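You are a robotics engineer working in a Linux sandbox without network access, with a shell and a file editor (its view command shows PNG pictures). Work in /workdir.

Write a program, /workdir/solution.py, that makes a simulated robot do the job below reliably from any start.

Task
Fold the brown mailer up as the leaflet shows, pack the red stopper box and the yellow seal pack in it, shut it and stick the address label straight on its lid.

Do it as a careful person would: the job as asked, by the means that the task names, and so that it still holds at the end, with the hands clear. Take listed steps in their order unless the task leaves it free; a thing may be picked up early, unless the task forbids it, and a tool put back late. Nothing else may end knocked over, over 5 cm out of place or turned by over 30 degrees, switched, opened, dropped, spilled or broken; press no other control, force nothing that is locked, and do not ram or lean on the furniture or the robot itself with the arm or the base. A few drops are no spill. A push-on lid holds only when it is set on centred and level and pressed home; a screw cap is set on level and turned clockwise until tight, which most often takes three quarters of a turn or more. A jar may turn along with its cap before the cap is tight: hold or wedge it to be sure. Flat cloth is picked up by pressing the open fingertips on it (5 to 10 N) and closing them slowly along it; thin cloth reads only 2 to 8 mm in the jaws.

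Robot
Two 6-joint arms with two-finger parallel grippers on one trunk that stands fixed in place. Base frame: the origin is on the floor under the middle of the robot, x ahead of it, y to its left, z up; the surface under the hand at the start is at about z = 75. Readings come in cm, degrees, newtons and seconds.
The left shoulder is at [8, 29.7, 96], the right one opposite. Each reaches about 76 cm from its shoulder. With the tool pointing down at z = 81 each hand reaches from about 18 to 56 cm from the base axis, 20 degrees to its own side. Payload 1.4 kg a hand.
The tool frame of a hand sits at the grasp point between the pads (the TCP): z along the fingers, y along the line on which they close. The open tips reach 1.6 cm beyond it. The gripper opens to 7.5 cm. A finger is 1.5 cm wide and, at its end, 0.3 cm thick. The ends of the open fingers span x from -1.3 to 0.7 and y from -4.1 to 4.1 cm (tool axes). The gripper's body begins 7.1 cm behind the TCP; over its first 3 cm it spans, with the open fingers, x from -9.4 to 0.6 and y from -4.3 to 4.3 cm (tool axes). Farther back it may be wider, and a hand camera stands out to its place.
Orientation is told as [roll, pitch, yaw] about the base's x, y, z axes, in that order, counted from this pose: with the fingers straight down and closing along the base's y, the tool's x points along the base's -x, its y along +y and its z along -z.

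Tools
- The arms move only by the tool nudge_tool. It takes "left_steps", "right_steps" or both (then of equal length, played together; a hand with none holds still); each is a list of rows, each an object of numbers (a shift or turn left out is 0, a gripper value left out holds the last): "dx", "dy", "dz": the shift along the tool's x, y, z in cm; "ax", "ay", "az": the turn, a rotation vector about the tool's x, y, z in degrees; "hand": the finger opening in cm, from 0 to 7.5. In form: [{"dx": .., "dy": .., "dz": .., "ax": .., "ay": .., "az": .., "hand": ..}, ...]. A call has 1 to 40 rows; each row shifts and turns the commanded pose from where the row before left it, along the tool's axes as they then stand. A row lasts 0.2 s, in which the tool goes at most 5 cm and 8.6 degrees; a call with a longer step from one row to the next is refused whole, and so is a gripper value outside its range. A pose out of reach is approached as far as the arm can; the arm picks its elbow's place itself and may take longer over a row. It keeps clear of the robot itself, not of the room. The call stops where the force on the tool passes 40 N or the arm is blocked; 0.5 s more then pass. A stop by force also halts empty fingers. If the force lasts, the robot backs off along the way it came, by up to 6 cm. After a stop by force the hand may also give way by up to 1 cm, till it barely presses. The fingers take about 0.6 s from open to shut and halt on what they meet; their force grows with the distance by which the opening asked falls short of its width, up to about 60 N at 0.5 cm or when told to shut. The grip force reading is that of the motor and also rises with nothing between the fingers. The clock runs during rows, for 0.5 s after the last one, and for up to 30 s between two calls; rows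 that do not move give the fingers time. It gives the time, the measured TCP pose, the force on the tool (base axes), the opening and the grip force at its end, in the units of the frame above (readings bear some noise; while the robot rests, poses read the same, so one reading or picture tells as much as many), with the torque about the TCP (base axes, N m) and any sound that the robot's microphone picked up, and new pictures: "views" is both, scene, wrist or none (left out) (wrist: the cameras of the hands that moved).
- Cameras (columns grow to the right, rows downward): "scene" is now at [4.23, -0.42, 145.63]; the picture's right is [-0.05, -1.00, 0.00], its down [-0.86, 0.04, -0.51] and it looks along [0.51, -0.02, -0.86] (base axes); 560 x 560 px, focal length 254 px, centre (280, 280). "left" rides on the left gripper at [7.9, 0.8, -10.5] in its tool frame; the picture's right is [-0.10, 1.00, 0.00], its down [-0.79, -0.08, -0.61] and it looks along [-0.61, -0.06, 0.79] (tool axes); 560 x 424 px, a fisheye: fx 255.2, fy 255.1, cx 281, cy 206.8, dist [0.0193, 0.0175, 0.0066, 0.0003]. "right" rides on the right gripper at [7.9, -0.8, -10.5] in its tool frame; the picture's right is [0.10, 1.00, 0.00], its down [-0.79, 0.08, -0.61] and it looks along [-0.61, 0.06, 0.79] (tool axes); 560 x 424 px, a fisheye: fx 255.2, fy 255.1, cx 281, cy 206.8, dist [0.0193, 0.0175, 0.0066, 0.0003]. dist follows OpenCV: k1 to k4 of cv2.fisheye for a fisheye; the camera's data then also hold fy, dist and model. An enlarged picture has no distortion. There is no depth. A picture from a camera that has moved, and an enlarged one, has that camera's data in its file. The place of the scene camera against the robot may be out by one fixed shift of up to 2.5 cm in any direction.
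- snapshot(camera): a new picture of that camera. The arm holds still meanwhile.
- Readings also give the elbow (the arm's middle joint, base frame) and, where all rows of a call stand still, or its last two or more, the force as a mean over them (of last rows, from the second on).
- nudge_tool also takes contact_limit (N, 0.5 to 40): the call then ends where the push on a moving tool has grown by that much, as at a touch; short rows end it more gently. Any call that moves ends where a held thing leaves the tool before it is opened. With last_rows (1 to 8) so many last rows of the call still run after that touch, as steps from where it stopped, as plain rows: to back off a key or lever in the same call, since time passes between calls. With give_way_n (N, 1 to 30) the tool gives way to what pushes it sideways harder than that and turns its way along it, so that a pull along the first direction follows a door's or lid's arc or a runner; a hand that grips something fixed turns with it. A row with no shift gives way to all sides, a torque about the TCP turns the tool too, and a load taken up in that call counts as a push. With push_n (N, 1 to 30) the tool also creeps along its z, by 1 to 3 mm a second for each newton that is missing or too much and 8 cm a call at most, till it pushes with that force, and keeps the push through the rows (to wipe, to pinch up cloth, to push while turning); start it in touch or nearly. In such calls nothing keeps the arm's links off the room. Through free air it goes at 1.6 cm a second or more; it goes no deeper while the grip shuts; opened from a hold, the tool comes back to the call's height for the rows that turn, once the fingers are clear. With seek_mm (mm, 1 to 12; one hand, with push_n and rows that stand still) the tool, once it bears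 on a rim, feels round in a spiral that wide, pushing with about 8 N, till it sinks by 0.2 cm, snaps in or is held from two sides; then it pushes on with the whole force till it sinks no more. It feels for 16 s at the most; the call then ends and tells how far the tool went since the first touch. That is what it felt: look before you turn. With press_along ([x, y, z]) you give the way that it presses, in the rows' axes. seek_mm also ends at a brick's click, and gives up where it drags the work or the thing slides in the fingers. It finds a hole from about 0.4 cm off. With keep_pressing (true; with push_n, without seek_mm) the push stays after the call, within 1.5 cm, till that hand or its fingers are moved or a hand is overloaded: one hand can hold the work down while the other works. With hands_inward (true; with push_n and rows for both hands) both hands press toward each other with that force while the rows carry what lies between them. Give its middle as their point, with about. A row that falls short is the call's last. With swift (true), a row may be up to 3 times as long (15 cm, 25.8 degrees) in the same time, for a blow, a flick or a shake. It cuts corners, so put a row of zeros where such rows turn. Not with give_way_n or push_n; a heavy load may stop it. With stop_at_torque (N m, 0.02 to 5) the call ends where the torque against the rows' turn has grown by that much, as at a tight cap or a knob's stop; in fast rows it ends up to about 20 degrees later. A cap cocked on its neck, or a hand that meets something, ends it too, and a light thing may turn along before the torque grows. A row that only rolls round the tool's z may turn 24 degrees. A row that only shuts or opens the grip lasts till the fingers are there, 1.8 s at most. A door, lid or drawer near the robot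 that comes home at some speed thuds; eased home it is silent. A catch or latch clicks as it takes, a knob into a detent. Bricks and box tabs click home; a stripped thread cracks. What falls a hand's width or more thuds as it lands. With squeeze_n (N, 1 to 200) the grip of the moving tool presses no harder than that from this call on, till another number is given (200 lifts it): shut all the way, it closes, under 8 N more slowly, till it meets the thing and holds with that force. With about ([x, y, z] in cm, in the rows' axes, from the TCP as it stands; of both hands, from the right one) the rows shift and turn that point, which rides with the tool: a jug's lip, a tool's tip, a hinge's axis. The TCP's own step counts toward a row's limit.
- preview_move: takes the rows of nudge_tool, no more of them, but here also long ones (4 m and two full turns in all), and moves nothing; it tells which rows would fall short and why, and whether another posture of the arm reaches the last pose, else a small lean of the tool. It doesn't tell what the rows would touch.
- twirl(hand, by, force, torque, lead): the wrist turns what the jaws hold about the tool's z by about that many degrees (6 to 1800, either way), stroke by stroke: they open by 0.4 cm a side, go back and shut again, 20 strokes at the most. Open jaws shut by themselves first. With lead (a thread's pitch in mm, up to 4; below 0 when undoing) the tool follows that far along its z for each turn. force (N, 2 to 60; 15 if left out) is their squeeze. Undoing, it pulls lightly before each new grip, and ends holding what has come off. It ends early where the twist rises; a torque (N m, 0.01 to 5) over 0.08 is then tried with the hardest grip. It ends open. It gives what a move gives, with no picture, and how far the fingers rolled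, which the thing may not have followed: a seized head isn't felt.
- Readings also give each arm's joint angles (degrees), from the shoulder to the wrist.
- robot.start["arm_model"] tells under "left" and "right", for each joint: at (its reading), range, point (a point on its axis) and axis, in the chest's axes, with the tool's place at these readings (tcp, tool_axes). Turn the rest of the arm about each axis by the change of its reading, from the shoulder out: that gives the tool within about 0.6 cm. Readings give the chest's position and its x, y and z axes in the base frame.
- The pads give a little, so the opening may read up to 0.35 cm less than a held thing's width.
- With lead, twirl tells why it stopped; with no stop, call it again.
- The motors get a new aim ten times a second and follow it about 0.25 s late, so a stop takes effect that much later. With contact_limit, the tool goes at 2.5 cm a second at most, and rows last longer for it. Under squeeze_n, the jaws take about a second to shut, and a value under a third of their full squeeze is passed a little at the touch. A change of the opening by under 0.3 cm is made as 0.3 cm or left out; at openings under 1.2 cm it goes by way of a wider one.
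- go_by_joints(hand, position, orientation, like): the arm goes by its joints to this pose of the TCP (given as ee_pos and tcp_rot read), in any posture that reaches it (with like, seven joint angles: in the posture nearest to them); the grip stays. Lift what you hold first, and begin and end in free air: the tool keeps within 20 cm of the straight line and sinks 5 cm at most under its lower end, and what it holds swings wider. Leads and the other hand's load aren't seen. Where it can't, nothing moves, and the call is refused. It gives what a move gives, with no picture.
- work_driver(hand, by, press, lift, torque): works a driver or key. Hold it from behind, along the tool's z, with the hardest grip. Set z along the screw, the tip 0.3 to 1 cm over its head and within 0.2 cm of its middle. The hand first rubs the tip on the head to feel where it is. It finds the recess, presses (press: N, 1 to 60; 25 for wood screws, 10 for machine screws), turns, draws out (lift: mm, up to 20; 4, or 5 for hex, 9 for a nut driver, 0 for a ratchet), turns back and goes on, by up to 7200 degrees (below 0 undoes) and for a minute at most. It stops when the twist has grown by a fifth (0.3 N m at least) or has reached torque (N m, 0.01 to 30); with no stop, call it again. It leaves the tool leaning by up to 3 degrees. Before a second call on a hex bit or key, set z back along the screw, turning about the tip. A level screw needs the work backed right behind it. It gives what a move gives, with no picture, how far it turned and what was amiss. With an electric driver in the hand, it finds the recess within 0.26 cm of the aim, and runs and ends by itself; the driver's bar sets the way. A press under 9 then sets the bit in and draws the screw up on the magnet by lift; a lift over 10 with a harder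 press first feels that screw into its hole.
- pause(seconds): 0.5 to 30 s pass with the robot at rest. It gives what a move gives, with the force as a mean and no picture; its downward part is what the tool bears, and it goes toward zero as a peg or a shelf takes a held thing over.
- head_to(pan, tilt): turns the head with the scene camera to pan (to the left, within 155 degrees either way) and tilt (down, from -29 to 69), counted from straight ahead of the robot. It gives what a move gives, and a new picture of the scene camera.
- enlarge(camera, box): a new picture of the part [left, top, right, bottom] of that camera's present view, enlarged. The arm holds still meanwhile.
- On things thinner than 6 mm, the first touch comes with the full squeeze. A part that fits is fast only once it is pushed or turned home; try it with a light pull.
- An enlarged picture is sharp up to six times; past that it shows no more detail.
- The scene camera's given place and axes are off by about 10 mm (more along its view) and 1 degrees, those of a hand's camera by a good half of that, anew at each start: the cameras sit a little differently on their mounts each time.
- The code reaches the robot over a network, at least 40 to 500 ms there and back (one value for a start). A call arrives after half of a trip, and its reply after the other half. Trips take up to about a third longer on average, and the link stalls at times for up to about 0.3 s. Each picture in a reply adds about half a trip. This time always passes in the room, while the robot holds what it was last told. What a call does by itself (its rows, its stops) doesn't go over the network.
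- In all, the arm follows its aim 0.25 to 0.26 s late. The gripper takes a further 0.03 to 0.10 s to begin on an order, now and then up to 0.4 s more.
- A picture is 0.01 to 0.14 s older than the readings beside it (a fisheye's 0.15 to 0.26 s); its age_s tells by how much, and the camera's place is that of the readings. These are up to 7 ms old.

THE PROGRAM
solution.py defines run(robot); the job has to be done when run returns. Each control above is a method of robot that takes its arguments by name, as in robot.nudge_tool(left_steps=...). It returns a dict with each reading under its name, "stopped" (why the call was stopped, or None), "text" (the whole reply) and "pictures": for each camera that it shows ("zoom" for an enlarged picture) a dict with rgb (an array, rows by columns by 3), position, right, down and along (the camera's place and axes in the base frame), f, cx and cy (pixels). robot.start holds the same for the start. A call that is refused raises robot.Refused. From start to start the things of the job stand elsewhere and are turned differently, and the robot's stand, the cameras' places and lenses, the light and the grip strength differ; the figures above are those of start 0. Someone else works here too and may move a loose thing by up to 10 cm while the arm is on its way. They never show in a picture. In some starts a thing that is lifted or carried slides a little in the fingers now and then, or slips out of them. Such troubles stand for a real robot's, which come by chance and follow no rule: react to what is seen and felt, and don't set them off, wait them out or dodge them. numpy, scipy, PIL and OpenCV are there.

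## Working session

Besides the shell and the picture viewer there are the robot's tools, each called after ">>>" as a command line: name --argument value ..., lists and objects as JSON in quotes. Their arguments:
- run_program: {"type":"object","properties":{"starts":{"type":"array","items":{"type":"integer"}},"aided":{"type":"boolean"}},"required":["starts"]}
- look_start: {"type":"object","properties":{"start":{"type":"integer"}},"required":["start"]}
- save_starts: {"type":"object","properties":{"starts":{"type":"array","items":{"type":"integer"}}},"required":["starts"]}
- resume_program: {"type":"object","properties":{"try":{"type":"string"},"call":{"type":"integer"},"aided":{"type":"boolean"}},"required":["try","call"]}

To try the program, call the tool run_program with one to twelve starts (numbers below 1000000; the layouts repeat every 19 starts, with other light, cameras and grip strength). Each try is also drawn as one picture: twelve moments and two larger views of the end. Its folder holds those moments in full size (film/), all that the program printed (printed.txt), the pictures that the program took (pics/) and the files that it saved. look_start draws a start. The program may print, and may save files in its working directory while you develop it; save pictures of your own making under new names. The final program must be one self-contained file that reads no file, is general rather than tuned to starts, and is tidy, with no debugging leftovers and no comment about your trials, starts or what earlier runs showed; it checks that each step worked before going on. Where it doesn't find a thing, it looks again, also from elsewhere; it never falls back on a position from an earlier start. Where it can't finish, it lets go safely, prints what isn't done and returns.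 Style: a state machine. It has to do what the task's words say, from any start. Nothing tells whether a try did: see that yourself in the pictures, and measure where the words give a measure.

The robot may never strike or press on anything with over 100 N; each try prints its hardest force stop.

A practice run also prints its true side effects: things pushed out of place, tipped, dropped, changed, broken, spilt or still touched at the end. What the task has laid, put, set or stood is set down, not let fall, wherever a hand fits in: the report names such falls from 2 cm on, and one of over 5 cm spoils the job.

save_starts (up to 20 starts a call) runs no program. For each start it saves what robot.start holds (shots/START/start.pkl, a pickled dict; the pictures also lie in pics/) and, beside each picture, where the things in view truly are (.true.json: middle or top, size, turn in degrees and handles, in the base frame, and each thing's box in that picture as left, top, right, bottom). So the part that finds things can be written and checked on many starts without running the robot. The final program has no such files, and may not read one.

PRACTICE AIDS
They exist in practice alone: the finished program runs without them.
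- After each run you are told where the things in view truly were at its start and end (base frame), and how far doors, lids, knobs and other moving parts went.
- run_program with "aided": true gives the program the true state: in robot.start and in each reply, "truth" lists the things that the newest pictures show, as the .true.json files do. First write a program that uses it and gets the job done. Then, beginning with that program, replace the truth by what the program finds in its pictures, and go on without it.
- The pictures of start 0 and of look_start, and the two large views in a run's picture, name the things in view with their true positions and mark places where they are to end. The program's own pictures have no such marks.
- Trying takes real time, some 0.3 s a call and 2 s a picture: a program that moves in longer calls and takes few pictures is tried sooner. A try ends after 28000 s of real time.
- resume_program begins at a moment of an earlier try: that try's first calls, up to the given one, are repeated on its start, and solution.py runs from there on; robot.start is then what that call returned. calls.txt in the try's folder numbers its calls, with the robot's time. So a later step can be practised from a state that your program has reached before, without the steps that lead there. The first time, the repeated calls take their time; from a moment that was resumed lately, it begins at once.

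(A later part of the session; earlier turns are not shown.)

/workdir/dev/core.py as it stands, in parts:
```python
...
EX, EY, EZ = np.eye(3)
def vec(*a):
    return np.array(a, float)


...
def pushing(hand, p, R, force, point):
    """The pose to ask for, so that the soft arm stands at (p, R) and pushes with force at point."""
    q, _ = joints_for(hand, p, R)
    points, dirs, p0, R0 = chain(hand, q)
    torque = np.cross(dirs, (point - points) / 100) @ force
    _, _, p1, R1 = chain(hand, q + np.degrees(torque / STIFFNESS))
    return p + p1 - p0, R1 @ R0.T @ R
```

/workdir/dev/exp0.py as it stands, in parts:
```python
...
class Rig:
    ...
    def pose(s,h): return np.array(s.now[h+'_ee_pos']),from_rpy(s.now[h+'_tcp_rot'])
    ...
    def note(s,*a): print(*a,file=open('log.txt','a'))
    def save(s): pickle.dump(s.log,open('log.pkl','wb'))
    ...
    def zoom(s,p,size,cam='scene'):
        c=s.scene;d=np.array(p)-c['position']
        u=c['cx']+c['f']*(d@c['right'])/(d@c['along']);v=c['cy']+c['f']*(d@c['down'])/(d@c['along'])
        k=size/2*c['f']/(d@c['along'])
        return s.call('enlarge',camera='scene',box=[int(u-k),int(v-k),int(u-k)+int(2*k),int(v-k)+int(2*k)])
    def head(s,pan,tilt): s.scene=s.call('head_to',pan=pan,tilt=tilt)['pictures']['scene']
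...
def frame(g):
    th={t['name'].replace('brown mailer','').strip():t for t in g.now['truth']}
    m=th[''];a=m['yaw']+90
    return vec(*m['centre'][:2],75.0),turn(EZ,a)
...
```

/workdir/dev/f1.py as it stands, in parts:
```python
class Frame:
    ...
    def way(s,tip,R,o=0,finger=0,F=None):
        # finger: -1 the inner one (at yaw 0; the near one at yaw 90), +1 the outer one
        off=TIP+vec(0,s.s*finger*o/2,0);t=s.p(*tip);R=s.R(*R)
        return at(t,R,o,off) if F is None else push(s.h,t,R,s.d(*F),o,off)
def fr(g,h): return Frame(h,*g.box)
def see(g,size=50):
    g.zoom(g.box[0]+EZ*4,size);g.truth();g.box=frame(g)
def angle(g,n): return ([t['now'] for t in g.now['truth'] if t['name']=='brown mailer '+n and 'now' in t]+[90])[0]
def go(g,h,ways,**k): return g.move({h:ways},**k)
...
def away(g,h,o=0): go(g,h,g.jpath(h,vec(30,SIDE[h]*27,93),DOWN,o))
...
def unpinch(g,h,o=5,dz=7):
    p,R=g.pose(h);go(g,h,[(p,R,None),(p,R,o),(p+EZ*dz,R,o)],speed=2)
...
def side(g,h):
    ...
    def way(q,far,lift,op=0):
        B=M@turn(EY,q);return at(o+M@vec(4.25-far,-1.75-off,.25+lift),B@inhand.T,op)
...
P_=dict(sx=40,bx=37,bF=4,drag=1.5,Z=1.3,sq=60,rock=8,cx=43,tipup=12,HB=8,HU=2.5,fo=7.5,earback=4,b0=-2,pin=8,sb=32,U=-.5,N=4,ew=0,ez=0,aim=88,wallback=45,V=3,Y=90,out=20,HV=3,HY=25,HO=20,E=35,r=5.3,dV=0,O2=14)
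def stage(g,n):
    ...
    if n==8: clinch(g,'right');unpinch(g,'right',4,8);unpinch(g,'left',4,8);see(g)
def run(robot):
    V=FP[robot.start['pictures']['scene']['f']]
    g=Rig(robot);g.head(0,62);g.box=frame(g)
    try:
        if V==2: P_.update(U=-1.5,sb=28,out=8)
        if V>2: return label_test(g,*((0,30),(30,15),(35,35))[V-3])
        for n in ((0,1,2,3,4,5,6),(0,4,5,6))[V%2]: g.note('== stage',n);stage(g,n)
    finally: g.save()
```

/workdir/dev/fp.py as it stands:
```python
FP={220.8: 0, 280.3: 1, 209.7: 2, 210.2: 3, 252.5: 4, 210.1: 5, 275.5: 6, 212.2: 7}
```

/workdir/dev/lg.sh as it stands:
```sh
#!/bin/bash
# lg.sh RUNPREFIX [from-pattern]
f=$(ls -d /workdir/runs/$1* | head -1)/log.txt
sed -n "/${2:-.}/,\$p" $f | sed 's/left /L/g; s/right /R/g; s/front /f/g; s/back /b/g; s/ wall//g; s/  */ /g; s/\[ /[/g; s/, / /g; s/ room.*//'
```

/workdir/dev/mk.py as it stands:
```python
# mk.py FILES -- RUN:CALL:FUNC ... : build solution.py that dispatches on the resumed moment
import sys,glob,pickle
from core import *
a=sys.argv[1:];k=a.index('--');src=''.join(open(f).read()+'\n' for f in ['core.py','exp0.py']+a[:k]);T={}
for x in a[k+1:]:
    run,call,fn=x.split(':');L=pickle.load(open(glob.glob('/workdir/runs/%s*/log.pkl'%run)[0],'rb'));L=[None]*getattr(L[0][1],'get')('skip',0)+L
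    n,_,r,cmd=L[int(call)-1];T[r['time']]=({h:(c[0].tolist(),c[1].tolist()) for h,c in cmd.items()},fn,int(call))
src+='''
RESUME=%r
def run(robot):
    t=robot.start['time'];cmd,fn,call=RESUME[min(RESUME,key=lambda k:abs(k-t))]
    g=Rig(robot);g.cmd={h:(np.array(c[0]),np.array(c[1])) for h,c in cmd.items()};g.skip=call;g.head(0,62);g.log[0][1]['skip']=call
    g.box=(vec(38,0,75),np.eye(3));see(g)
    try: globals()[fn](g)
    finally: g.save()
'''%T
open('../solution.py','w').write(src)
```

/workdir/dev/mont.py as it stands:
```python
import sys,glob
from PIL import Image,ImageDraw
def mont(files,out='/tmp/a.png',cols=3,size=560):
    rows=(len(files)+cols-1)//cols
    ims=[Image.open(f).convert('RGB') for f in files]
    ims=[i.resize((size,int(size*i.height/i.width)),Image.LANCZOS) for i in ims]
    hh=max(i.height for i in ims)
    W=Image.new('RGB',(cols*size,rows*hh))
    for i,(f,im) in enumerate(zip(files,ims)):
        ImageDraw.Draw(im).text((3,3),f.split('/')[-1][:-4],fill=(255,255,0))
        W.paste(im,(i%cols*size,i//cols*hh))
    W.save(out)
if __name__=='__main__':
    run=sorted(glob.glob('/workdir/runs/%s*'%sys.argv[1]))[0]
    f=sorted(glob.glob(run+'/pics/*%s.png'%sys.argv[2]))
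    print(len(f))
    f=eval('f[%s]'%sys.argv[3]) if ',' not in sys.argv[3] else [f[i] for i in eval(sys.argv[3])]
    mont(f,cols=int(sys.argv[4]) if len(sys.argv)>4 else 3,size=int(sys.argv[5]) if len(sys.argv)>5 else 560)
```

```bash
cd /workdir/dev; python - <<'E'
s=open('f1.py').read()
i=s.index('def run(robot):')
s=s[:i]+'''def run(robot):
    V=FP[robot.start['pictures']['scene']['f']]
    g=Rig(robot);g.head(0,62);g.box=frame(g)
    try:
        if V==2: P_.update(Z=.7,sq=200,U=0)
        for n in ((0,1,2,3,4,5,6,7,8),(0,4,5,6,7,8),(0,4,5,6,7,8))[V]: g.note('== stage',n);stage(g,n);g.save()
    finally: g.save()
'''
open('f1.py','w').write(s)
E
cat core.py exp0.py fp.py f1.py > ../solution.py
```

```text
(no output)
```

>>> run_program --starts '[9,28,47]' --aided true

```text
start 9: the program ran to its end; ended at 210 s after 109 calls; force stops 3, the hardest at 45 N; side effects: sp mailer right back ear is still touched; sp mailer left side is still touched; sp mailer left inner is still touched; picture: runs/024_start9/film.png
truly, at the start (base frame, cm): brown mailer middle [35.9, -0.1, 75.1], turned -85.0 degrees; red stopper box middle [49.5, 30.2, 76.4], turned 166.0 degrees; brown mailer inside top [36.3, 0.0, 75.3], turned -85.0 degrees; yellow seal pack middle [71.4, 25.8, 75.9], turned 138.0 degrees; address label middle [41.0, -39.5, 82.5], turned -91.0 degrees; brown mailer right front ear middle [27.5, -13.1, 75.1], turned to -0.0 degrees (shut 90.0, open 0.0); brown mailer right outer wall middle [37.1, -13.4, 75.1], turned to 0.0 degrees (shut 90.0, open 0.0); brown mailer front wall middle [26.2, -0.9, 75.1], turned to 0.0 degrees (shut 90.0, open 0.0); brown mailer right wall top middle [37.5, -17.3, 75.1], turned to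 0.0 degrees (shut 90.0, open 0.0); brown mailer right inner wall middle [37.8, -21.1, 75.1], turned to 0.0 degrees (shut 90.0, open 0.0); brown mailer right back ear middle [46.5, -11.4, 75.1], turned to 0.0 degrees (shut 90.0, open 0.0); brown mailer back wall middle [45.5, 0.8, 75.1], turned to -0.0 degrees (shut 90.0, open 0.0); brown mailer left front ear middle [25.2, 11.3, 75.1], turned to -0.0 degrees (shut 90.0, open 0.0); brown mailer left outer wall middle [34.6, 13.3, 75.1], turned to 0.0 degrees (shut 90.0, open 0.0); brown mailer right lid wing middle [56.1, -9.6, 75.1], turned to 0.0 degrees (shut 90.0, open 0.0); brown mailer left back ear middle [44.3, 13.0, 75.1], turned to 0.0 degrees (shut 90.0, open 0.0)
truly, at the end (base frame, cm): brown mailer middle [39.0, -0.4, 75.1], turned -95.0 degrees; red stopper box middle [49.5, 30.2, 76.4], turned 166.0 degrees; brown mailer inside top [39.4, -0.4, 75.3], turned -95.0 degrees; yellow seal pack middle [71.4, 25.8, 75.9], turned 138.0 degrees; address label middle [41.0, -39.5, 82.5], turned -91.0 degrees; brown mailer left wall top middle [39.8, 9.3, 82.6], turned to 8.5 degrees (shut 90.0, open 0.0); brown mailer right back ear middle [41.6, -10.0, 78.6], turned to 92.2 degrees (shut 90.0, open 0.0); brown mailer left inner wall middle [39.6, 6.3, 81.1], turned to 112.9 degrees (shut 90.0, open 0.0); brown mailer left outer wall middle [39.8, 9.4, 78.7], turned to 90.4 degrees (shut 90.0, open 0.0); brown mailer left back ear middle [43.3, 8.7, 78.6], turned to 91.5 degrees (shut 90.0, open 0.0); brown mailer right outer wall middle [37.8, -13.7, 75.2], turned to 0.2 degrees (shut 90.0, open 0.0); brown mailer left front ear middle [34.6, 9.5, 79.4], turned to 90.3 degrees (shut 90.0, open 0.0); brown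 mailer left lid wing middle [46.4, 10.4, 88.3], turned to 0.5 degrees (shut 90.0, open 0.0); brown mailer right wall top middle [37.4, -17.6, 75.2], turned to 0.0 degrees (shut 90.0, open 0.0); brown mailer right lid wing middle [44.4, -12.2, 88.3], turned to 0.1 degrees (shut 90.0, open 0.0); brown mailer right front ear middle [30.6, -11.9, 78.4], turned to 8.9 degrees (shut 90.0, open 0.0)
truly, parts that move: brown mailer right front ear turns from 90 (shut) to 0 (open) degrees: -0 at the start, -37.3 to 16.1 on the way, 8.9 at the end; brown mailer right outer wall turns from 90 (shut) to 0 (open) degrees: 0 at the start, -0.4 to 10.4 on the way, 0.2 at the end; brown mailer front wall turns from 90 (shut) to 0 (open) degrees: 0 at the start, 0 to 150.2 on the way, 56.3 at the end; brown mailer right wall top turns from 90 (shut) to 0 (open) degrees: 0 at the start, 0 to 0 on the way, 0 at the end; brown mailer right inner wall turns from 90 (shut) to 0 (open) degrees: 0 at the start, 0 to 0 on the way, -0 at the end; brown mailer right back ear turns from 90 (shut) to 0 (open) degrees: 0 at the start, 0 to 172 on the way, 92.2 at the end; brown mailer back wall turns from 90 (shut) to 0 (open) degrees: -0 at the start, -1 to 88.8 on the way, 88.2 at the end; brown mailer left front ear turns from 90 (shut) to 0 (open) degrees: -0 at the start, -37.3 to 172 on the way, 90.3 at the end
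STOPPED 105 stopped in row 7 (left hand): the force on the tool passed its limit at 41 N (the readings are from after the stop); the commanded pose is now the measured one []
STOPPED 107 stopped in row 17 (left hand): the force on the tool passed its limit at 42 N (the readings are from after the stop); the commanded pose is now the measured one []
STOPPED 109 stopped in row 14 (left hand): the force on the tool passed its limit at 45 N (the readings are from after the stop); the commanded pose is now the measured one []

start 28: the program ran to its end; ended at 135 s after 73 calls; force stops 1, the hardest at 40 N; side effects: none; picture: runs/024_start28/film.png
truly, at the start (base frame, cm): brown mailer middle [35.9, -0.1, 75.1], turned -85.0 degrees; red stopper box middle [49.5, 30.2, 76.4], turned 166.0 degrees; brown mailer inside top [36.3, 0.0, 75.3], turned -85.0 degrees; yellow seal pack middle [71.4, 25.8, 75.9], turned 138.0 degrees; address label middle [41.0, -39.5, 82.5], turned -91.0 degrees; brown mailer right front ear middle [27.5, -13.1, 75.1], turned to -0.0 degrees (shut 90.0, open 0.0); brown mailer right outer wall middle [37.1, -13.4, 75.1], turned to 0.0 degrees (shut 90.0, open 0.0); brown mailer right wall top middle [37.5, -17.3, 75.1], turned to 0.0 degrees (shut 90.0, open 0.0); brown mailer right inner wall middle [37.8, -21.1, 75.1], turned to 0.0 degrees (shut 90.0, open 0.0); brown mailer front wall middle [26.2, -0.9, 75.1], turned to 0.0 degrees (shut 90.0, open 0.0); brown mailer right back ear middle [46.5, -11.4, 75.1], turned to 0.0 degrees (shut 90.0, open 0.0); brown mailer back wall middle [45.5, 0.8, 75.1], turned to -0.0 degrees (shut 90.0, open 0.0); brown mailer left front ear middle [25.2, 11.3, 75.1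], turned to -0.0 degrees (shut 90.0, open 0.0); brown mailer right lid wing middle [56.1, -9.6, 75.1], turned to 0.0 degrees (shut 90.0, open 0.0); brown mailer left outer wall middle [34.6, 13.3, 75.1], turned to 0.0 degrees (shut 90.0, open 0.0); brown mailer lid middle [55.0, 1.7, 75.1], turned to -0.0 degrees (shut 90.0, open 0.0)
truly, at the end (base frame, cm): brown mailer middle [40.4, -0.5, 75.1], turned -87.0 degrees; red stopper box middle [49.5, 30.2, 76.4], turned 166.0 degrees; brown mailer inside top [40.8, -0.5, 75.3], turned -87.0 degrees; yellow seal pack middle [71.4, 25.8, 75.9], turned 138.0 degrees; address label middle [41.0, -39.5, 82.5], turned -91.0 degrees; brown mailer left wall top middle [39.9, 9.0, 82.4], turned to 72.8 degrees (shut 90.0, open 0.0); brown mailer left lid wing middle [47.4, 11.2, 88.2], turned to 0.8 degrees (shut 90.0, open 0.0); brown mailer left inner wall middle [39.9, 8.6, 79.0], turned to 106.4 degrees (shut 90.0, open 0.0); brown mailer left outer wall middle [39.9, 9.3, 78.7], turned to 89.9 degrees (shut 90.0, open 0.0); brown mailer right front ear middle [31.5, -13.3, 75.2], turned to 0.9 degrees (shut 90.0, open 0.0); brown mailer left back ear middle [43.7, 9.2, 78.9], turned to 89.6 degrees (shut 90.0, open 0.0); brown mailer right back ear middle [44.7, -9.8, 78.9], turned to 90.2 degrees (shut 90.0, open 0.0); brown mailer right outer wall middle [41.1, -13.9, 75.1], turned to -0.0 degrees (shut 90.0, open 0.0); brown mailer lid middle [48.1, -0.1, 88.2], turned to 0.4 degrees (shut 90.0, open 0.0); brown mailer front wall middle [30.7, -1.0, 75.2], turned to 0.8 degrees (shut 90.0, open 0.0); brown mailer right wall top middle [41.3, -17.8, 75.2], turned to 0.1 degrees (shut 90.0, open 0.0)
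truly, parts that move: brown mailer right front ear turns from 90 (shut) to 0 (open) degrees: -0 at the start, -0 to 9.4 on the way, 0.9 at the end; brown mailer right outer wall turns from 90 (shut) to 0 (open) degrees: 0 at the start, 0 to 10 on the way, -0 at the end; brown mailer right wall top turns from 90 (shut) to 0 (open) degrees: 0 at the start, -0.1 to 0.1 on the way, 0.1 at the end; brown mailer right inner wall turns from 90 (shut) to 0 (open) degrees: 0 at the start, -0.1 to 0 on the way, -0.1 at the end; brown mailer front wall turns from 90 (shut) to 0 (open) degrees: 0 at the start, 0 to 0.8 on the way, 0.8 at the end; brown mailer right back ear turns from 90 (shut) to 0 (open) degrees: 0 at the start, 0 to 172 on the way, 90.2 at the end; brown mailer back wall turns from 90 (shut) to 0 (open) degrees: -0 at the start, -0.1 to 88.7 on the way, 83.2 at the end; brown mailer left front ear turns from 90 (shut) to 0 (open) degrees: -0 at the start, -0 to 8.8 on the way, 1.3 at the end
STOPPED 60 stopped in row 6 (right hand): the force on the tool passed its limit at 40 N (the readings are from after the stop); the commanded pose is now the measured one []

start 47: the program ran to its end; ended at 138 s after 73 calls; force stops 0; side effects: none; picture: runs/024_start47/film.png
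truly, at the start (base frame, cm): brown mailer middle [35.9, -0.1, 75.1], turned -85.0 degrees; red stopper box middle [49.5, 30.2, 76.4], turned 166.0 degrees; brown mailer inside top [36.3, 0.0, 75.3], turned -85.0 degrees; yellow seal pack middle [71.4, 25.8, 75.9], turned 138.0 degrees; address label middle [40.9, -39.5, 82.5], turned -91.0 degrees; brown mailer left inner wall middle [33.9, 21.0, 75.1], turned to 0.0 degrees (shut 90.0, open 0.0); brown mailer left wall top middle [34.3, 17.1, 75.1], turned to 0.0 degrees (shut 90.0, open 0.0); brown mailer right front ear middle [27.5, -13.2, 75.1], turned to -0.0 degrees (shut 90.0, open 0.0); brown mailer right outer wall middle [37.1, -13.4, 75.1], turned to 0.0 degrees (shut 90.0, open 0.0); brown mailer left outer wall middle [34.6, 13.3, 75.1], turned to 0.0 degrees (shut 90.0, open 0.0); brown mailer front wall middle [26.2, -1.0, 75.1], turned to 0.0 degrees (shut 90.0, open 0.0); brown mailer right wall top middle [37.5, -17.3, 75.1], turned to 0.0 degrees (shut 90.0, open 0.0); brown mailer left front ear middle [25.2, 11.3, 75.1], turned to -0.0 degrees (shut 90.0, open 0.0); brown mailer left back ear middle [44.3, 13.0, 75.1], turned to 0.0 degrees (shut 90.0, open 0.0); brown mailer right inner wall middle [37.8, -21.1, 75.1], turned to 0.0 degrees (shut 90.0, open 0.0); brown mailer right back ear middle [46.5, -11.4, 75.1], turned to 0.0 degrees (shut 90.0, open 0.0)
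truly, at the end (base frame, cm): brown mailer middle [41.2, 1.3, 75.1], turned -99.0 degrees; red stopper box middle [49.5, 30.2, 76.4], turned 166.0 degrees; brown mailer inside top [41.6, 1.3, 75.3], turned -99.0 degrees; yellow seal pack middle [71.4, 25.8, 75.9], turned 138.0 degrees; address label middle [40.9, -39.5, 82.5], turned -91.0 degrees; brown mailer left back ear middle [49.6, 9.6, 79.5], turned to 90.3 degrees (shut 90.0, open 0.0); brown mailer left outer wall middle [43.3, 14.6, 75.2], turned to 0.5 degrees (shut 90.0, open 0.0); brown mailer right back ear middle [46.6, -9.5, 79.4], turned to 81.7 degrees (shut 90.0, open 0.0); brown mailer right outer wall middle [39.0, -11.9, 75.1], turned to -0.0 degrees (shut 90.0, open 0.0); brown mailer left wall top middle [43.9, 18.4, 75.2], turned to 0.0 degrees (shut 90.0, open 0.0); brown mailer right wall top middle [38.4, -15.7, 75.2], turned to 0.0 degrees (shut 90.0, open 0.0); brown mailer right front ear middle [29.8, -9.2, 75.2], turned to 1.1 degrees (shut 90.0, open 0.0); brown mailer left front ear middle [33.7, 15.0, 75.2], turned to 1.3 degrees (shut 90.0, open 0.0); brown mailer left inner wall middle [44.5, 22.2, 75.2], turned to 0.0 degrees (shut 90.0, open 0.0); brown mailer right inner wall middle [37.8, -19.5, 75.2], turned to 0.0 degrees (shut 90.0, open 0.0); brown mailer front wall middle [31.6, 2.9, 75.2], turned to 0.0 degrees (shut 90.0, open 0.0)
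truly, parts that move: brown mailer left inner wall turns from 90 (shut) to 0 (open) degrees: 0 at the start, 0 to 0 on the way, 0 at the end; brown mailer left wall top turns from 90 (shut) to 0 (open) degrees: 0 at the start, 0 to 0 on the way, 0 at the end; brown mailer right front ear turns from 90 (shut) to 0 (open) degrees: -0 at the start, -0 to 1.3 on the way, 1.1 at the end; brown mailer right outer wall turns from 90 (shut) to 0 (open) degrees: 0 at the start, 0 to 0.6 on the way, -0 at the end; brown mailer left outer wall turns from 90 (shut) to 0 (open) degrees: 0 at the start, -0.1 to 1.7 on the way, 0.5 at the end; brown mailer front wall turns from 90 (shut) to 0 (open) degrees: 0 at the start, 0 to 0 on the way, 0 at the end; brown mailer right wall top turns from 90 (shut) to 0 (open) degrees: 0 at the start, -0.1 to 0 on the way, 0 at the end; brown mailer left front ear turns from 90 (shut) to 0 (open) degrees: -0 at the start, -0 to 1.6 on the way, 1.3 at the end
```

```bash
cd /workdir/dev; echo V0; ./lg.sh 024_start9 'stage 2' | grep -E '^ T|==|!!' | cut -c1-170; echo V1; ./lg.sh 024_start28 'stage 4' | cut -c1-170 | tail -42; echo V2; ./lg.sh 024_start47 'stage 4' | grep -E '^ T|==|!!' | cut -c1-150 | head -12
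```

```text
V0
== stage 2
 T 36 M [43.1 0.7 77.9] -90.0 10; Lbear 92; bwall -1; lid 10; Lfear 1; Rbear 90
 T 38 M [43.1 0.7 77.9] -90.0 10; Lbear 92; bwall -1; lid 10; Lfear 1
 T 40 M [43.1 0.7 76.6] -90.0 10; Lbear 92; fwall 3; Llid wing 2; bwall 10; Louter 2; lid 1; Lfear 1
 T 44 M [43.3 0.6 75.5] -89.0 3; fwall 15; bwall 3; Lbear 90; Louter 1; Lfear 1; Rbear 90
 T 46 M [43.5 0.5 75.1] -88.0 0; fwall 91; Lbear 90; Lfear 1; Rbear 90
 T 48 M [43.5 0.5 75.1] -88.0 0; fwall 150; Rfear -37; Lbear 90; Lfear -37; Rbear 90
 T 50 M [43.5 0.5 75.1] -88.0 0; Lbear 90; fwall 80; Rfear -23; Lfear -23; Rbear 90
 T 53 M [43.5 0.5 75.1] -88.0 0; Rfear -23; fwall 80; Rbear 90; Lfear -23
== stage 3
 T 57 M [42.9 1.9 75.2] -93.0 0; Lbear 91; Llid wing 1; Lfear -23; Rbear 90; fwall 80; tuck flap 1
 T 59 M [37.4 0.3 75.1] -89.0 0; Lbear 92; Llid wing 1; Lfear -23; Rbear 90; fwall 80
 T 67 M [37.5 0.3 75.1] -90.0 0; Lfear 139; Rfear -23; fwall 88; Lbear 90; Rbear 90
 T 70 M [37.6 0.2 75.1] -90.0 0; Lfear 172; Rfear -23; fwall 88; Lbear 90; Rbear 90
 T 74 M [37.4 0.0 75.2] -93.0 0; Lfear 172; Rfear 9; fwall 89; Rbear 90; Lbear 90
 T 77 M [37.5 0.1 75.2] -92.0 0; Lfear 172; Rfear 9; fwall 89; Lbear 90; Rbear 90
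 T 82 M [37.5 0.0 75.2] -92.0 0; Rfear 9; Lfear 103; Rbear 90; Lbear 90
== stage 4
 T 87 M [36.8 1.3 75.1] -96.0 0; Lbear 92; Llid wing 1; bwall 44; Lfear 103; fwall 80; Rbear 90
 T 93 M [36.9 1.3 75.2] -96.0 0; Rbear 88; bwall 44; Rfear 8; Lfear 103
 T 95 M [39.1 1.2 75.2] -96.0 0; Rbear 88; Rfear 8; bwall 86; Llid wing 1; fwall 80; Lfear 103
 T 97 M [39.1 1.2 75.2] -96.0 0; Rbear 88; Rfear 8; bwall 88; Llid wing 1; fwall 80; Lfear 103
== stage 5
 T 102 M [39.1 1.2 75.3] -96.0 1; Rbear 88; Linner 6; Router 1; Lwall top 7; Rfear 9; bwall 88; Louter 11
 T 104 M [38.4 0.0 75.1] -92.0 0; Rbear 93; Lwall top 33; Linner 70; Louter 91; Lbear 112; Lfear 100; Rfear 9
== stage 6
 T 106 M [38.5 0.0 75.1] -92.0 0; Rbear 93; Linner 90; Lwall top 19; Louter 91; Lbear 106; Lfear 96; Rfear 9
 T o 4.64
 T 108 M [38.8 -0.2 75.2] -94.0 0; Lwall top 20; Rbear 93; Linner 97; Louter 90; Lbear 92; Lfear 92; Rfear 9
 T o 4.1
V1
 T 42 M [38.5 0.9 75.2] -88.0 0; Rbear 91; bwall 88; Llid wing 1
== stage 5
43 Lt 84.0 at [36.48 28.92 84.23] err [-0.13 0.08 0.05] [0.5 0.3 0.2] F [0.6 1.2 -0.9] o 0.0
44 Rt 85.4 at [41.15 -9.6 79.05] err [1.56 0.88 2.18] [1.2 -4.4 0. ] F [-3.7 -1.3 11.3] o 0.2
45 Lt 87.4 at [36.57 24.52 78.8 ] err [-0.2 0.27 -0.38] [0.7 0.3 0.6] F [1.0 3.9 0.1] o 0.0
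46 Rt 88.8 at [41.14 -8.88 79.19] err [1.56 1.18 2.03] [3.7 -4.4 -0.4] F [-1.9 -1.6 5.6] o 0.2
 T 47 M [38.6 0.8 75.3] -88.0 1; Rbear 91; Linner 5; Router 1; Lwall top 6; bwall 88; Louter 10; Rfear 1
48 Lt 95.2 at [36.89 6.67 81.68] err [-0.05 0.63 0.1 ] [0.9 0.3 1.2] F [-2.4 2.6 4.8] o 5.4
 T 49 M [38.2 0.0 75.1] -85.0 0; Rbear 95; Linner 17; Lwall top 100; Louter 90; Lbear 91; bwall 89; Llid wing 1
== stage 6
50 Lt 97.3 at [36.78 6.71 78.19] err [0.98 0.19 0.87] [0.4 -2.1 0.8] F [0.4 0.5 3.2] o 4.54
 T 51 M [38.2 0.0 75.1] -85.0 0; Linner 50; Rbear 95; Louter 90; Lbear 90; Lwall top 100; bwall 89
 T o 4.54
52 Lt 99.8 at [36.95 8.54 78.12] err [0.92 -0.81 0.26] [-2.7 -1.2 2.4] F [2.6 -3.3 -1.5] o 0.86
 T 53 M [38.3 -0.2 75.2] -85.0 0; Louter 90; Linner 112; Rbear 95; Lbear 90; Lwall top 68; bwall 89; Rfear 1
 T o 0.86
54 Lt 103.1 at [36.68 8.48 77.92] err [3.28 -2.42 2.11] [-5.6 -7.4 1.8] F [3.0 -1.7 4.0] o 0.96
 T 55 M [38.3 -0.2 75.1] -85.0 0; Louter 90; Linner 108; Rbear 95; Lbear 90; Lwall top 72; bwall 89; Rfear 1
 T o 0.96
== stage 7
56 Lt 104.6 at [36.68 8.53 77.91] err [3.28 -2.37 2.1 ] [-5.5 -7.3 2.1] F [2.0 -0.8 5.1] o 0.9
57 Rt 106.8 at [41.13 -9.55 87.04] err [-0.05 -0.28 -0.14] [-0.2 0.6 -0.2] F [-1.7 -2.7 -0.7] o 3.0
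58 Rt 110.1 at [39.65 -28.08 84.31] err [-0.08 -0.11 0.13] [-0.7 0.1 -0.3] F [-1.2 1.6 0.4] o 0.0
59 Lt 111.7 at [36.76 8.99 77.99] err [3.37 -2.04 2.5 ] [-4.1 -7.1 2.1] F [-0.8 0.5 8.9] o 0.86
60 Rt 113.3 at [39.61 -27.19 79.63] err [0. 0. 0.] [0. 0. 0.] F [0.2 0.8 0.0] o 0.0
61 Lt 114.9 at [36.81 8.87 78.55] err [3.41 -2.03 2.74] [-4.6 -7.4 1.9] F [-0.6 1.2 0.3] o 0.86
 T 62 M [37.7 0.2 75.5] -88.0 2; Louter 90; Linner 108; Lbear 90; Lwall top 73; Lfear 1; bwall 88; Llid wing 1
63 Rt 121.9 at [36.28 -5.3 81.43] err [-0.09 -0.1 -0.08] [0.1 0.2 -0.2] F [-0.7 -0.8 0.8] o 5.4
 T 64 M [37.7 0.2 75.5] -88.0 2; Louter 90; Linner 108; Lbear 90; Lwall top 73; Rbear 90; Lfear 1; bwall 83; Router 1; Rfear 1
== stage 8
65 Rt 124.1 at [36.15 -6.46 77.25] err [0.16 0.18 0.03] [0.2 0.1 0.1] F [-0.3 0.0 1.4] o 4.5
 T 66 M [37.8 0.2 75.5] -88.0 2; Louter 90; Linner 108; Lbear 90; Lwall top 73; Rbear 90; Router 1; Lfear 1; Rfear 1; bwall 83
 T o 4.5
67 Rt 126.5 at [36.58 -9.37 77.57] err [-0.1 -0.03 -0.29] [-0.5 0.5 -0.1] F [2.2 2.5 -2.3] o 0.0
 T 68 M [37.8 0.2 75.5] -88.0 2; Louter 90; Linner 108; Lbear 90; Lwall top 73; Router 1; Rbear 90; Rfear 1; Lfear 1; bwall 83
 T o 0.0
69 Rt 130.2 at [35.53 -10.02 76.8 ] err [1.63 1.01 1.11] [1.8 -3.6 -0.3] F [-0.2 -0.1 3.1] o 0.0
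 T 70 M [37.8 0.2 75.4] -88.0 2; Louter 90; Linner 108; Lbear 90; Lwall top 73; Router 2; Rbear 90; Rfear 1; Lfear 1; bwall 83
 T o 0.0
71 Rt 132.6 at [35.59 -10.15 84.49] err [0.06 -0.13 -0.31] [-0.5 0.4 0.3] F [-0.1 1.1 -1.2] o 4.0
72 Lt 135.0 at [38.95 7.95 89.13] err [2.07 -0.91 2.54] [-3.9 -6.8 1.8] F [0.5 0.3 -0.4] o 3.96
 T 73 M [40.4 -0.5 75.1] -87.0 0; Lwall top 73; Llid wing 1; Linner 106; Louter 90; Rfear 1; Lbear 90; Rbear 90; fwall 1
V2
== stage 4
 T 32 M [34.9 0.9 75.1] -90.0 0; Lbear 93; bwall 43; Lfear 1; Rbear 91
 T 38 M [34.9 0.9 75.2] -90.0 0; Rbear 89; bwall 43; Lbear 91
 T 40 M [39.1 1.1 75.2] -91.0 0; Rbear 88; bwall 86
 T 42 M [39.1 1.1 75.2] -91.0 0; Rbear 88; bwall 88
== stage 5
 T 47 M [41.2 1.3 75.4] -99.0 2; Rbear 82; Louter 2; Lfear 2; Rfear 1; bwall 58
 T 49 M [41.2 1.3 75.4] -99.0 2; Rbear 82; Lbear 90; Louter 2; Lfear 2; bwall 58; Rfear 1
== stage 6
 T 51 M [41.2 1.3 75.4] -99.0 2; Rbear 82; Louter 2; Lbear 90; Lfear 2; Rfear 1; bwall 58
 T o 4.48
 T 53 M [41.2 1.3 75.4] -99.0 2; Rbear 82; Louter 2; Lbear 90; Lfear 2; Rfear 1; bwall 58
```

View /workdir/runs/024_start9/film.png

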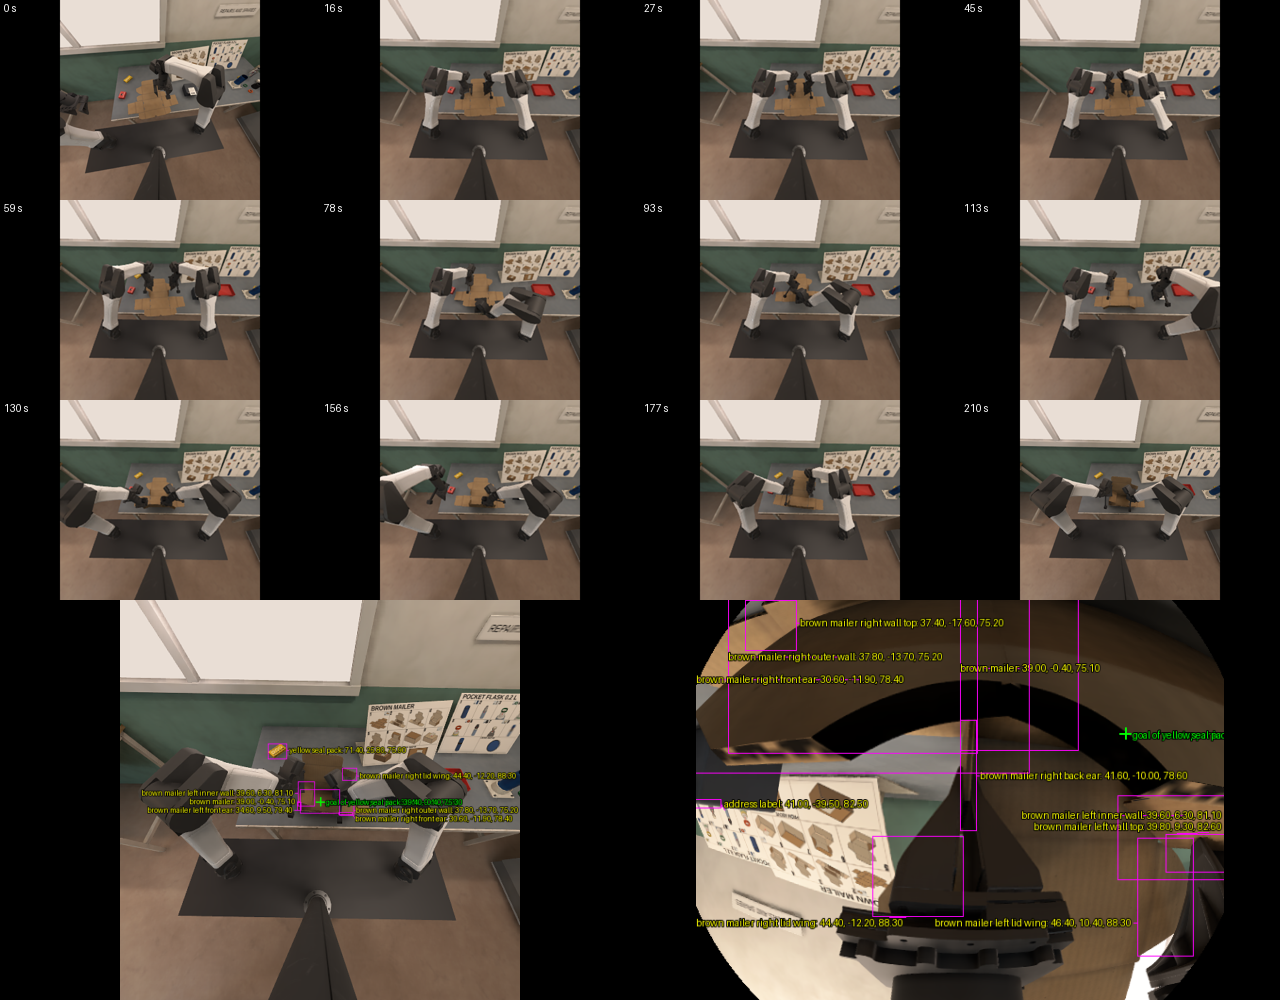

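```bash
cd /workdir/dev; ls ../runs/024_start28/film; python mont.py 024_start28 zoom '[-8,-7,-5,-1]' 2 700
```

```text
00_0s.png
01_6s.png
02_18s.png
03_34s.png
04_45s.png
05_59s.png
06_65s.png
07_77s.png
08_87s.png
09_103s.png
10_122s.png
11_135s.png
22
```

View /tmp/a.png

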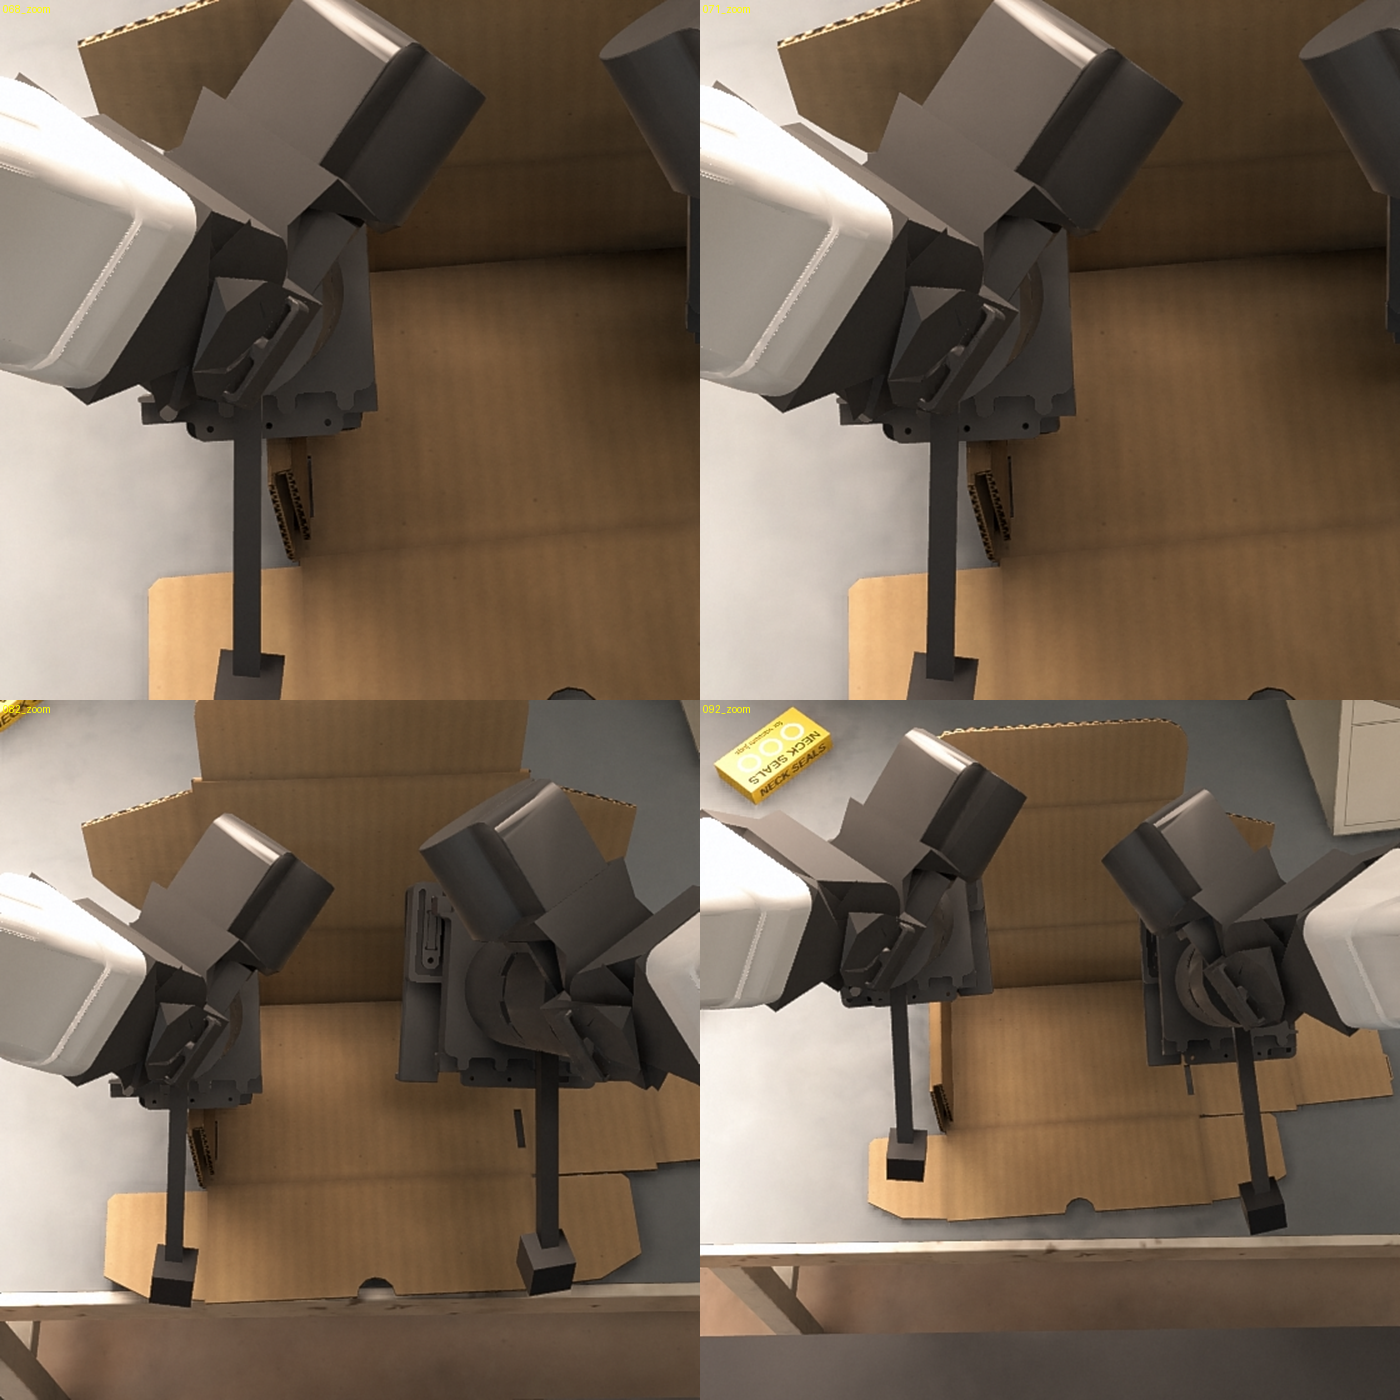

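```bash
cd /workdir/dev; python - <<'E'
import pickle,glob
L=pickle.load(open('/workdir/runs/024_start28/log.pkl','rb'))
print(L[51][2]['text'][:900]);print('-----');print(L[53][2]['text'][:200])
ks=set()
for run in glob.glob('/workdir/runs/02*/log.pkl'):
    for i,(n,k,r,c) in enumerate(pickle.load(open(run,'rb'))):
        for a in r:
            if a not in ks: ks.add(a)
        t=r.get('text','').lower()
        for w in ('click','sound','heard','thud','micro'):
            if w in t: print(run,i,w)
print(ks)
for t in L[-1][2]['truth']:
    if 'left' in t['name'] and 'wall' in t['name'] or t['name'] in('brown mailer','brown mailer inside'): print(t)
E
```

```text
time: 99.8
left_ee_pos: [36.95, 8.54, 78.12]
left_tcp_rot: [-3.3, -32.9, 9.2]
left_ft_force: [2.6, -3.3, -1.5]
left_moment: [-0.18, 0.16, 0.37]
left_opening: 0.86
left_grasp_force: 58.9
left_joint angles: [39.9, 25.2, 0.0, 126.6, 2.7, 111.8, 43.1]
left_elbow: [16.2, 21.5, 119.91]
right_ee_pos: [41.17, -9.27, 79.18]
right_tcp_rot: [-2.0, -44.1, 1.2]
right_ft_force: [-2.9, -2.4, 7.1]
right_moment: [0.15, -0.06, -0.06]
right_opening: 0.2
right_grasp_force: 60.0
right_joint angles: [38.3, 26.4, 0.0, 128.1, -11.1, 116.6, 29.0]
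right_elbow: [16.8, -21.51, 119.71]
left joints allow a turn about the tool's z of: [170.0, -70.0]
chest position: [-0.01, -0.0, 96.0]
chest axes: [[1.0, 0.0, 0.0001], [0.0, 1.0, 0.0], [-0.0001, 0.0, 1.0]]
head pan, tilt: [0.0, 61.9]
-----
time: 103.1
left_ee_pos: [36.68, 8.48, 77.92]
left_tcp_rot: [-3.2, -32.9, 7.8]
left_ft_force: [3.0, -1.7, 4.0]
left_moment: [-0.04, -0.1, 0.13]
left_opening: 0.96
left_grasp_force: 7.0
left_joint angl
{'right_grasp_force', 'chest axes', 'left_grasp_force', 'right_ee_pos', 'right_ft_force', '8.00 times; it has an f, cx and cy of its own', '7.37 times; it has an f, cx and cy of its own', '3.86 times; it has an f, cx and cy of its own', 'truth', 'stopped in row 7 (left hand)', '7.47 times; it has an f, cx and cy of its own', '4.87 times; it has an f, cx and cy of its own', 'right_elbow', '3.78 times; it has an f, cx and cy of its own', '3.89 times; it has an f, cx and cy of its own', '3.76 times; it has an f, cx and cy of its own', 'right_opening', '2.98 times; it has an f, cx and cy of its own', '8.89 times; it has an f, cx and cy of its own', 'stopped in row 17 (left hand)', 'left_moment', 'left hand out of reach, approached as far as the arm can', '5.09 times; it has an f, cx and cy of its own', '8.49 times; it has an f, cx and cy of its own', '3.18 times; it has an f, cx and cy of its own', '3.68 times; it has an f, cx and cy of its own', "left joints allow a turn about the tool's z of", '2.42 times; it has an f, cx and cy of its own', 'left_opening', '3.84 times; it has an f, cx and cy of its own', 'left_ee_pos', '2.43 times; it has an f, cx and cy of its own', 'left_ft_force', '3.39 times; it has an f, cx and cy of its own', 'text', '2.93 times; it has an f, cx and cy of its own', 'head pan, tilt', '3.94 times; it has an f, cx and cy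 of its own', 'chest position', 'pictures', '5.83 times; it has an f, cx and cy of its own', '4.12 times; it has an f, cx and cy of its own', 'left_elbow', '3.73 times; it has an f, cx and cy of its own', 'stopped in row 14 (left hand)', 'right_joint angles', '3.92 times; it has an f, cx and cy of its own', '3.35 times; it has an f, cx and cy of its own', '2.49 times; it has an f, cx and cy of its own', 'right_mean force', '6.67 times; it has an f, cx and cy of its own', 'left_tcp_rot', '2.95 times; it has an f, cx and cy of its own', 'stops so far', 'stopped', 'right hand out of reach, approached as far as the arm can', 'left_joint angles', '2.57 times; it has an f, cx and cy of its own', '7.89 times; it has an f, cx and cy of its own', '9.49 times; it has an f, cx and cy of its own', '4.79 times; it has an f, cx and cy of its own', '10.00 times; it has an f, cx and cy of its own', '2.56 times; it has an f, cx and cy of its own', '7.78 times; it has an f, cx and cy of its own', '8.23 times; it has an f, cx and cy of its own', '4.09 times; it has an f, cx and cy of its own', '3.66 times; it has an f, cx and cy of its own', 'time', 'right_tcp_rot', '8.48 times; it has an f, cx and cy of its own', '7.00 times; it has an f, cx and cy of its own', '2.50 times; it has an f, cx and cy of its own', "right joints allow a turn about the tool's z of", 'stopped in row 6 (right hand)', 'left_mean force', 'right_moment'}
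{'name': 'brown mailer', 'centre': [40.4, -0.5, 75.1], 'size': [19.6, 12.3, 0.3], 'yaw': -87.0, 'tilt': 0, 'foot_top_z': [75.0, 75.3]}
{'name': 'brown mailer inside', 'top': [40.8, -0.5, 75.3], 'size': [15.2, 9.6], 'yaw': -87.0}
{'name': 'brown mailer left wall top', 'centre': [39.9, 9.0, 82.4], 'moves': 'turns', 'axis': [1.0, 0.05, 0.0], 'pivot': [39.9, 9.3, 82.3], 'now': 72.8, 'shut_open': [90.0, 0.0]}
{'name': 'brown mailer left inner wall', 'centre': [39.9, 8.6, 79.0], 'handles': [[39.9, 8.6, 76.2]], 'moves': 'turns', 'axis': [1.0, 0.05, 0.0], 'pivot': [39.9, 8.7, 82.5], 'now': 106.4, 'shut_open': [90.0, 0.0]}
{'name': 'brown mailer left outer wall', 'centre': [39.9, 9.3, 78.7], 'moves': 'turns', 'axis': [1.0, 0.05, 0.0], 'pivot': [39.9, 9.3, 75.1], 'now': 89.9, 'shut_open': [90.0, 0.0]}
```

```bash
cd /workdir/dev
cat > x2.py <<'E'
def peek(g,h,what):
    g.zoom(fr(g,h).p(0,6,3),26)
    g.note('   T',len(g.log)+g.skip,what,[(n,angle(g,h+' '+n)) for n in ('outer wall','wall top','inner wall','back ear')],angle(g,'back wall'),'o',g.now[h+'_opening'])
def palm(g,h,o,F,U=2,b=40,z=.9):
    f=fr(g,h);p,R,_=f.way((U,9.5,z),(0,0,b),0);return pushing(h,p,R,-F*EZ,p+R@vec(.6,0,-7.1))+(o,)
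def seat(g,h):
    go(g,h,[g.pose(h)+(None,)]);go(g,h,[g.cmd[h]+(2.2,)],squeeze_n=200);peek(g,h,'free')
    go(g,h,[palm(g,h,2.2,0,z=2)],speed=1,spin=3);peek(g,h,'above')
    for F in (4,10,18):
        go(g,h,[palm(g,h,2.2,F)],speed=.5);peek(g,h,'palm %d'%F)
    go(g,h,[palm(g,h,0,18)],squeeze_n=5);peek(g,h,'shut 5')
    go(g,h,[palm(g,h,2.2,18)],squeeze_n=200);peek(g,h,'open')
    go(g,h,[palm(g,h,2.2,0,z=2)],speed=.5);peek(g,h,'off')
    if angle(g,h+' wall top')<82:
        f=fr(g,h);go(g,h,[f.way((0,9.5,9.5),(0,0,32),2.2),f.way((-1,8.3,9.5),(0,55,20),0)],speed=1.5)
        for F in (0,8,16):
            p,R,_=f.way((-1,8.0,6.6),(0,55,20),0);go(g,h,[pushing(h,p,R,-F*EZ,f.p(-1,9.2,7.5))+(0,)],speed=.5);peek(g,h,'face %d'%F)
        go(g,h,[f.way((-1,8.3,9.5),(0,55,20),0),f.way((0,9.5,9.5),(0,0,32),3)],speed=1.5);peek(g,h,'off')
def xc(g):
    seat(g,'left');unpinch(g,'right',3,8);f=fr(g,'left')
    go(g,'left',[f.way((0,9.5,3),(0,0,32),3)],speed=1);go(g,'left',[g.cmd['left']+(0,)],squeeze_n=20)
    p,R=g.cmd['left'];go(g,'left',[(p+vec(2,9,0),R,0)],speed=1);see(g)
    f=fr(g,'right');go(g,'right',[f.way((-2,16,11),(0,10,30),0)]);side(g,'right');h='right';f=fr(g,h)
    go(g,h,[f.way((0,10,z),(0,0,32),o,1,(0,-2,-3)) for z,o in ((3,4.8),(1.3,4.6))],speed=.8);peek(g,h,'deep')
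    for o in (2.5,1.8,1.4,1.0):
        go(g,h,[f.way((0,10,1.3),(0,0,32),o,1)],speed=.5,squeeze_n=200);peek(g,h,'close')
    seat(g,h)
    unpinch(g,'right',4,9);unpinch(g,'left',4,9);away(g,'left');away(g,'right');see(g,26)
E
python mk.py f1.py x2.py -- 024_start28:55:xc
```

```text
Traceback (most recent call last):
  File "/workdir/dev/mk.py", line 7, in <module>
    n,_,r,cmd=L[int(call)-1];T[r['time']]=({h:(c[0].tolist(),c[1].tolist()) for h,c in cmd.items()},fn,int(call))
                               ~^^^^^^^^
KeyError: 'time'
```

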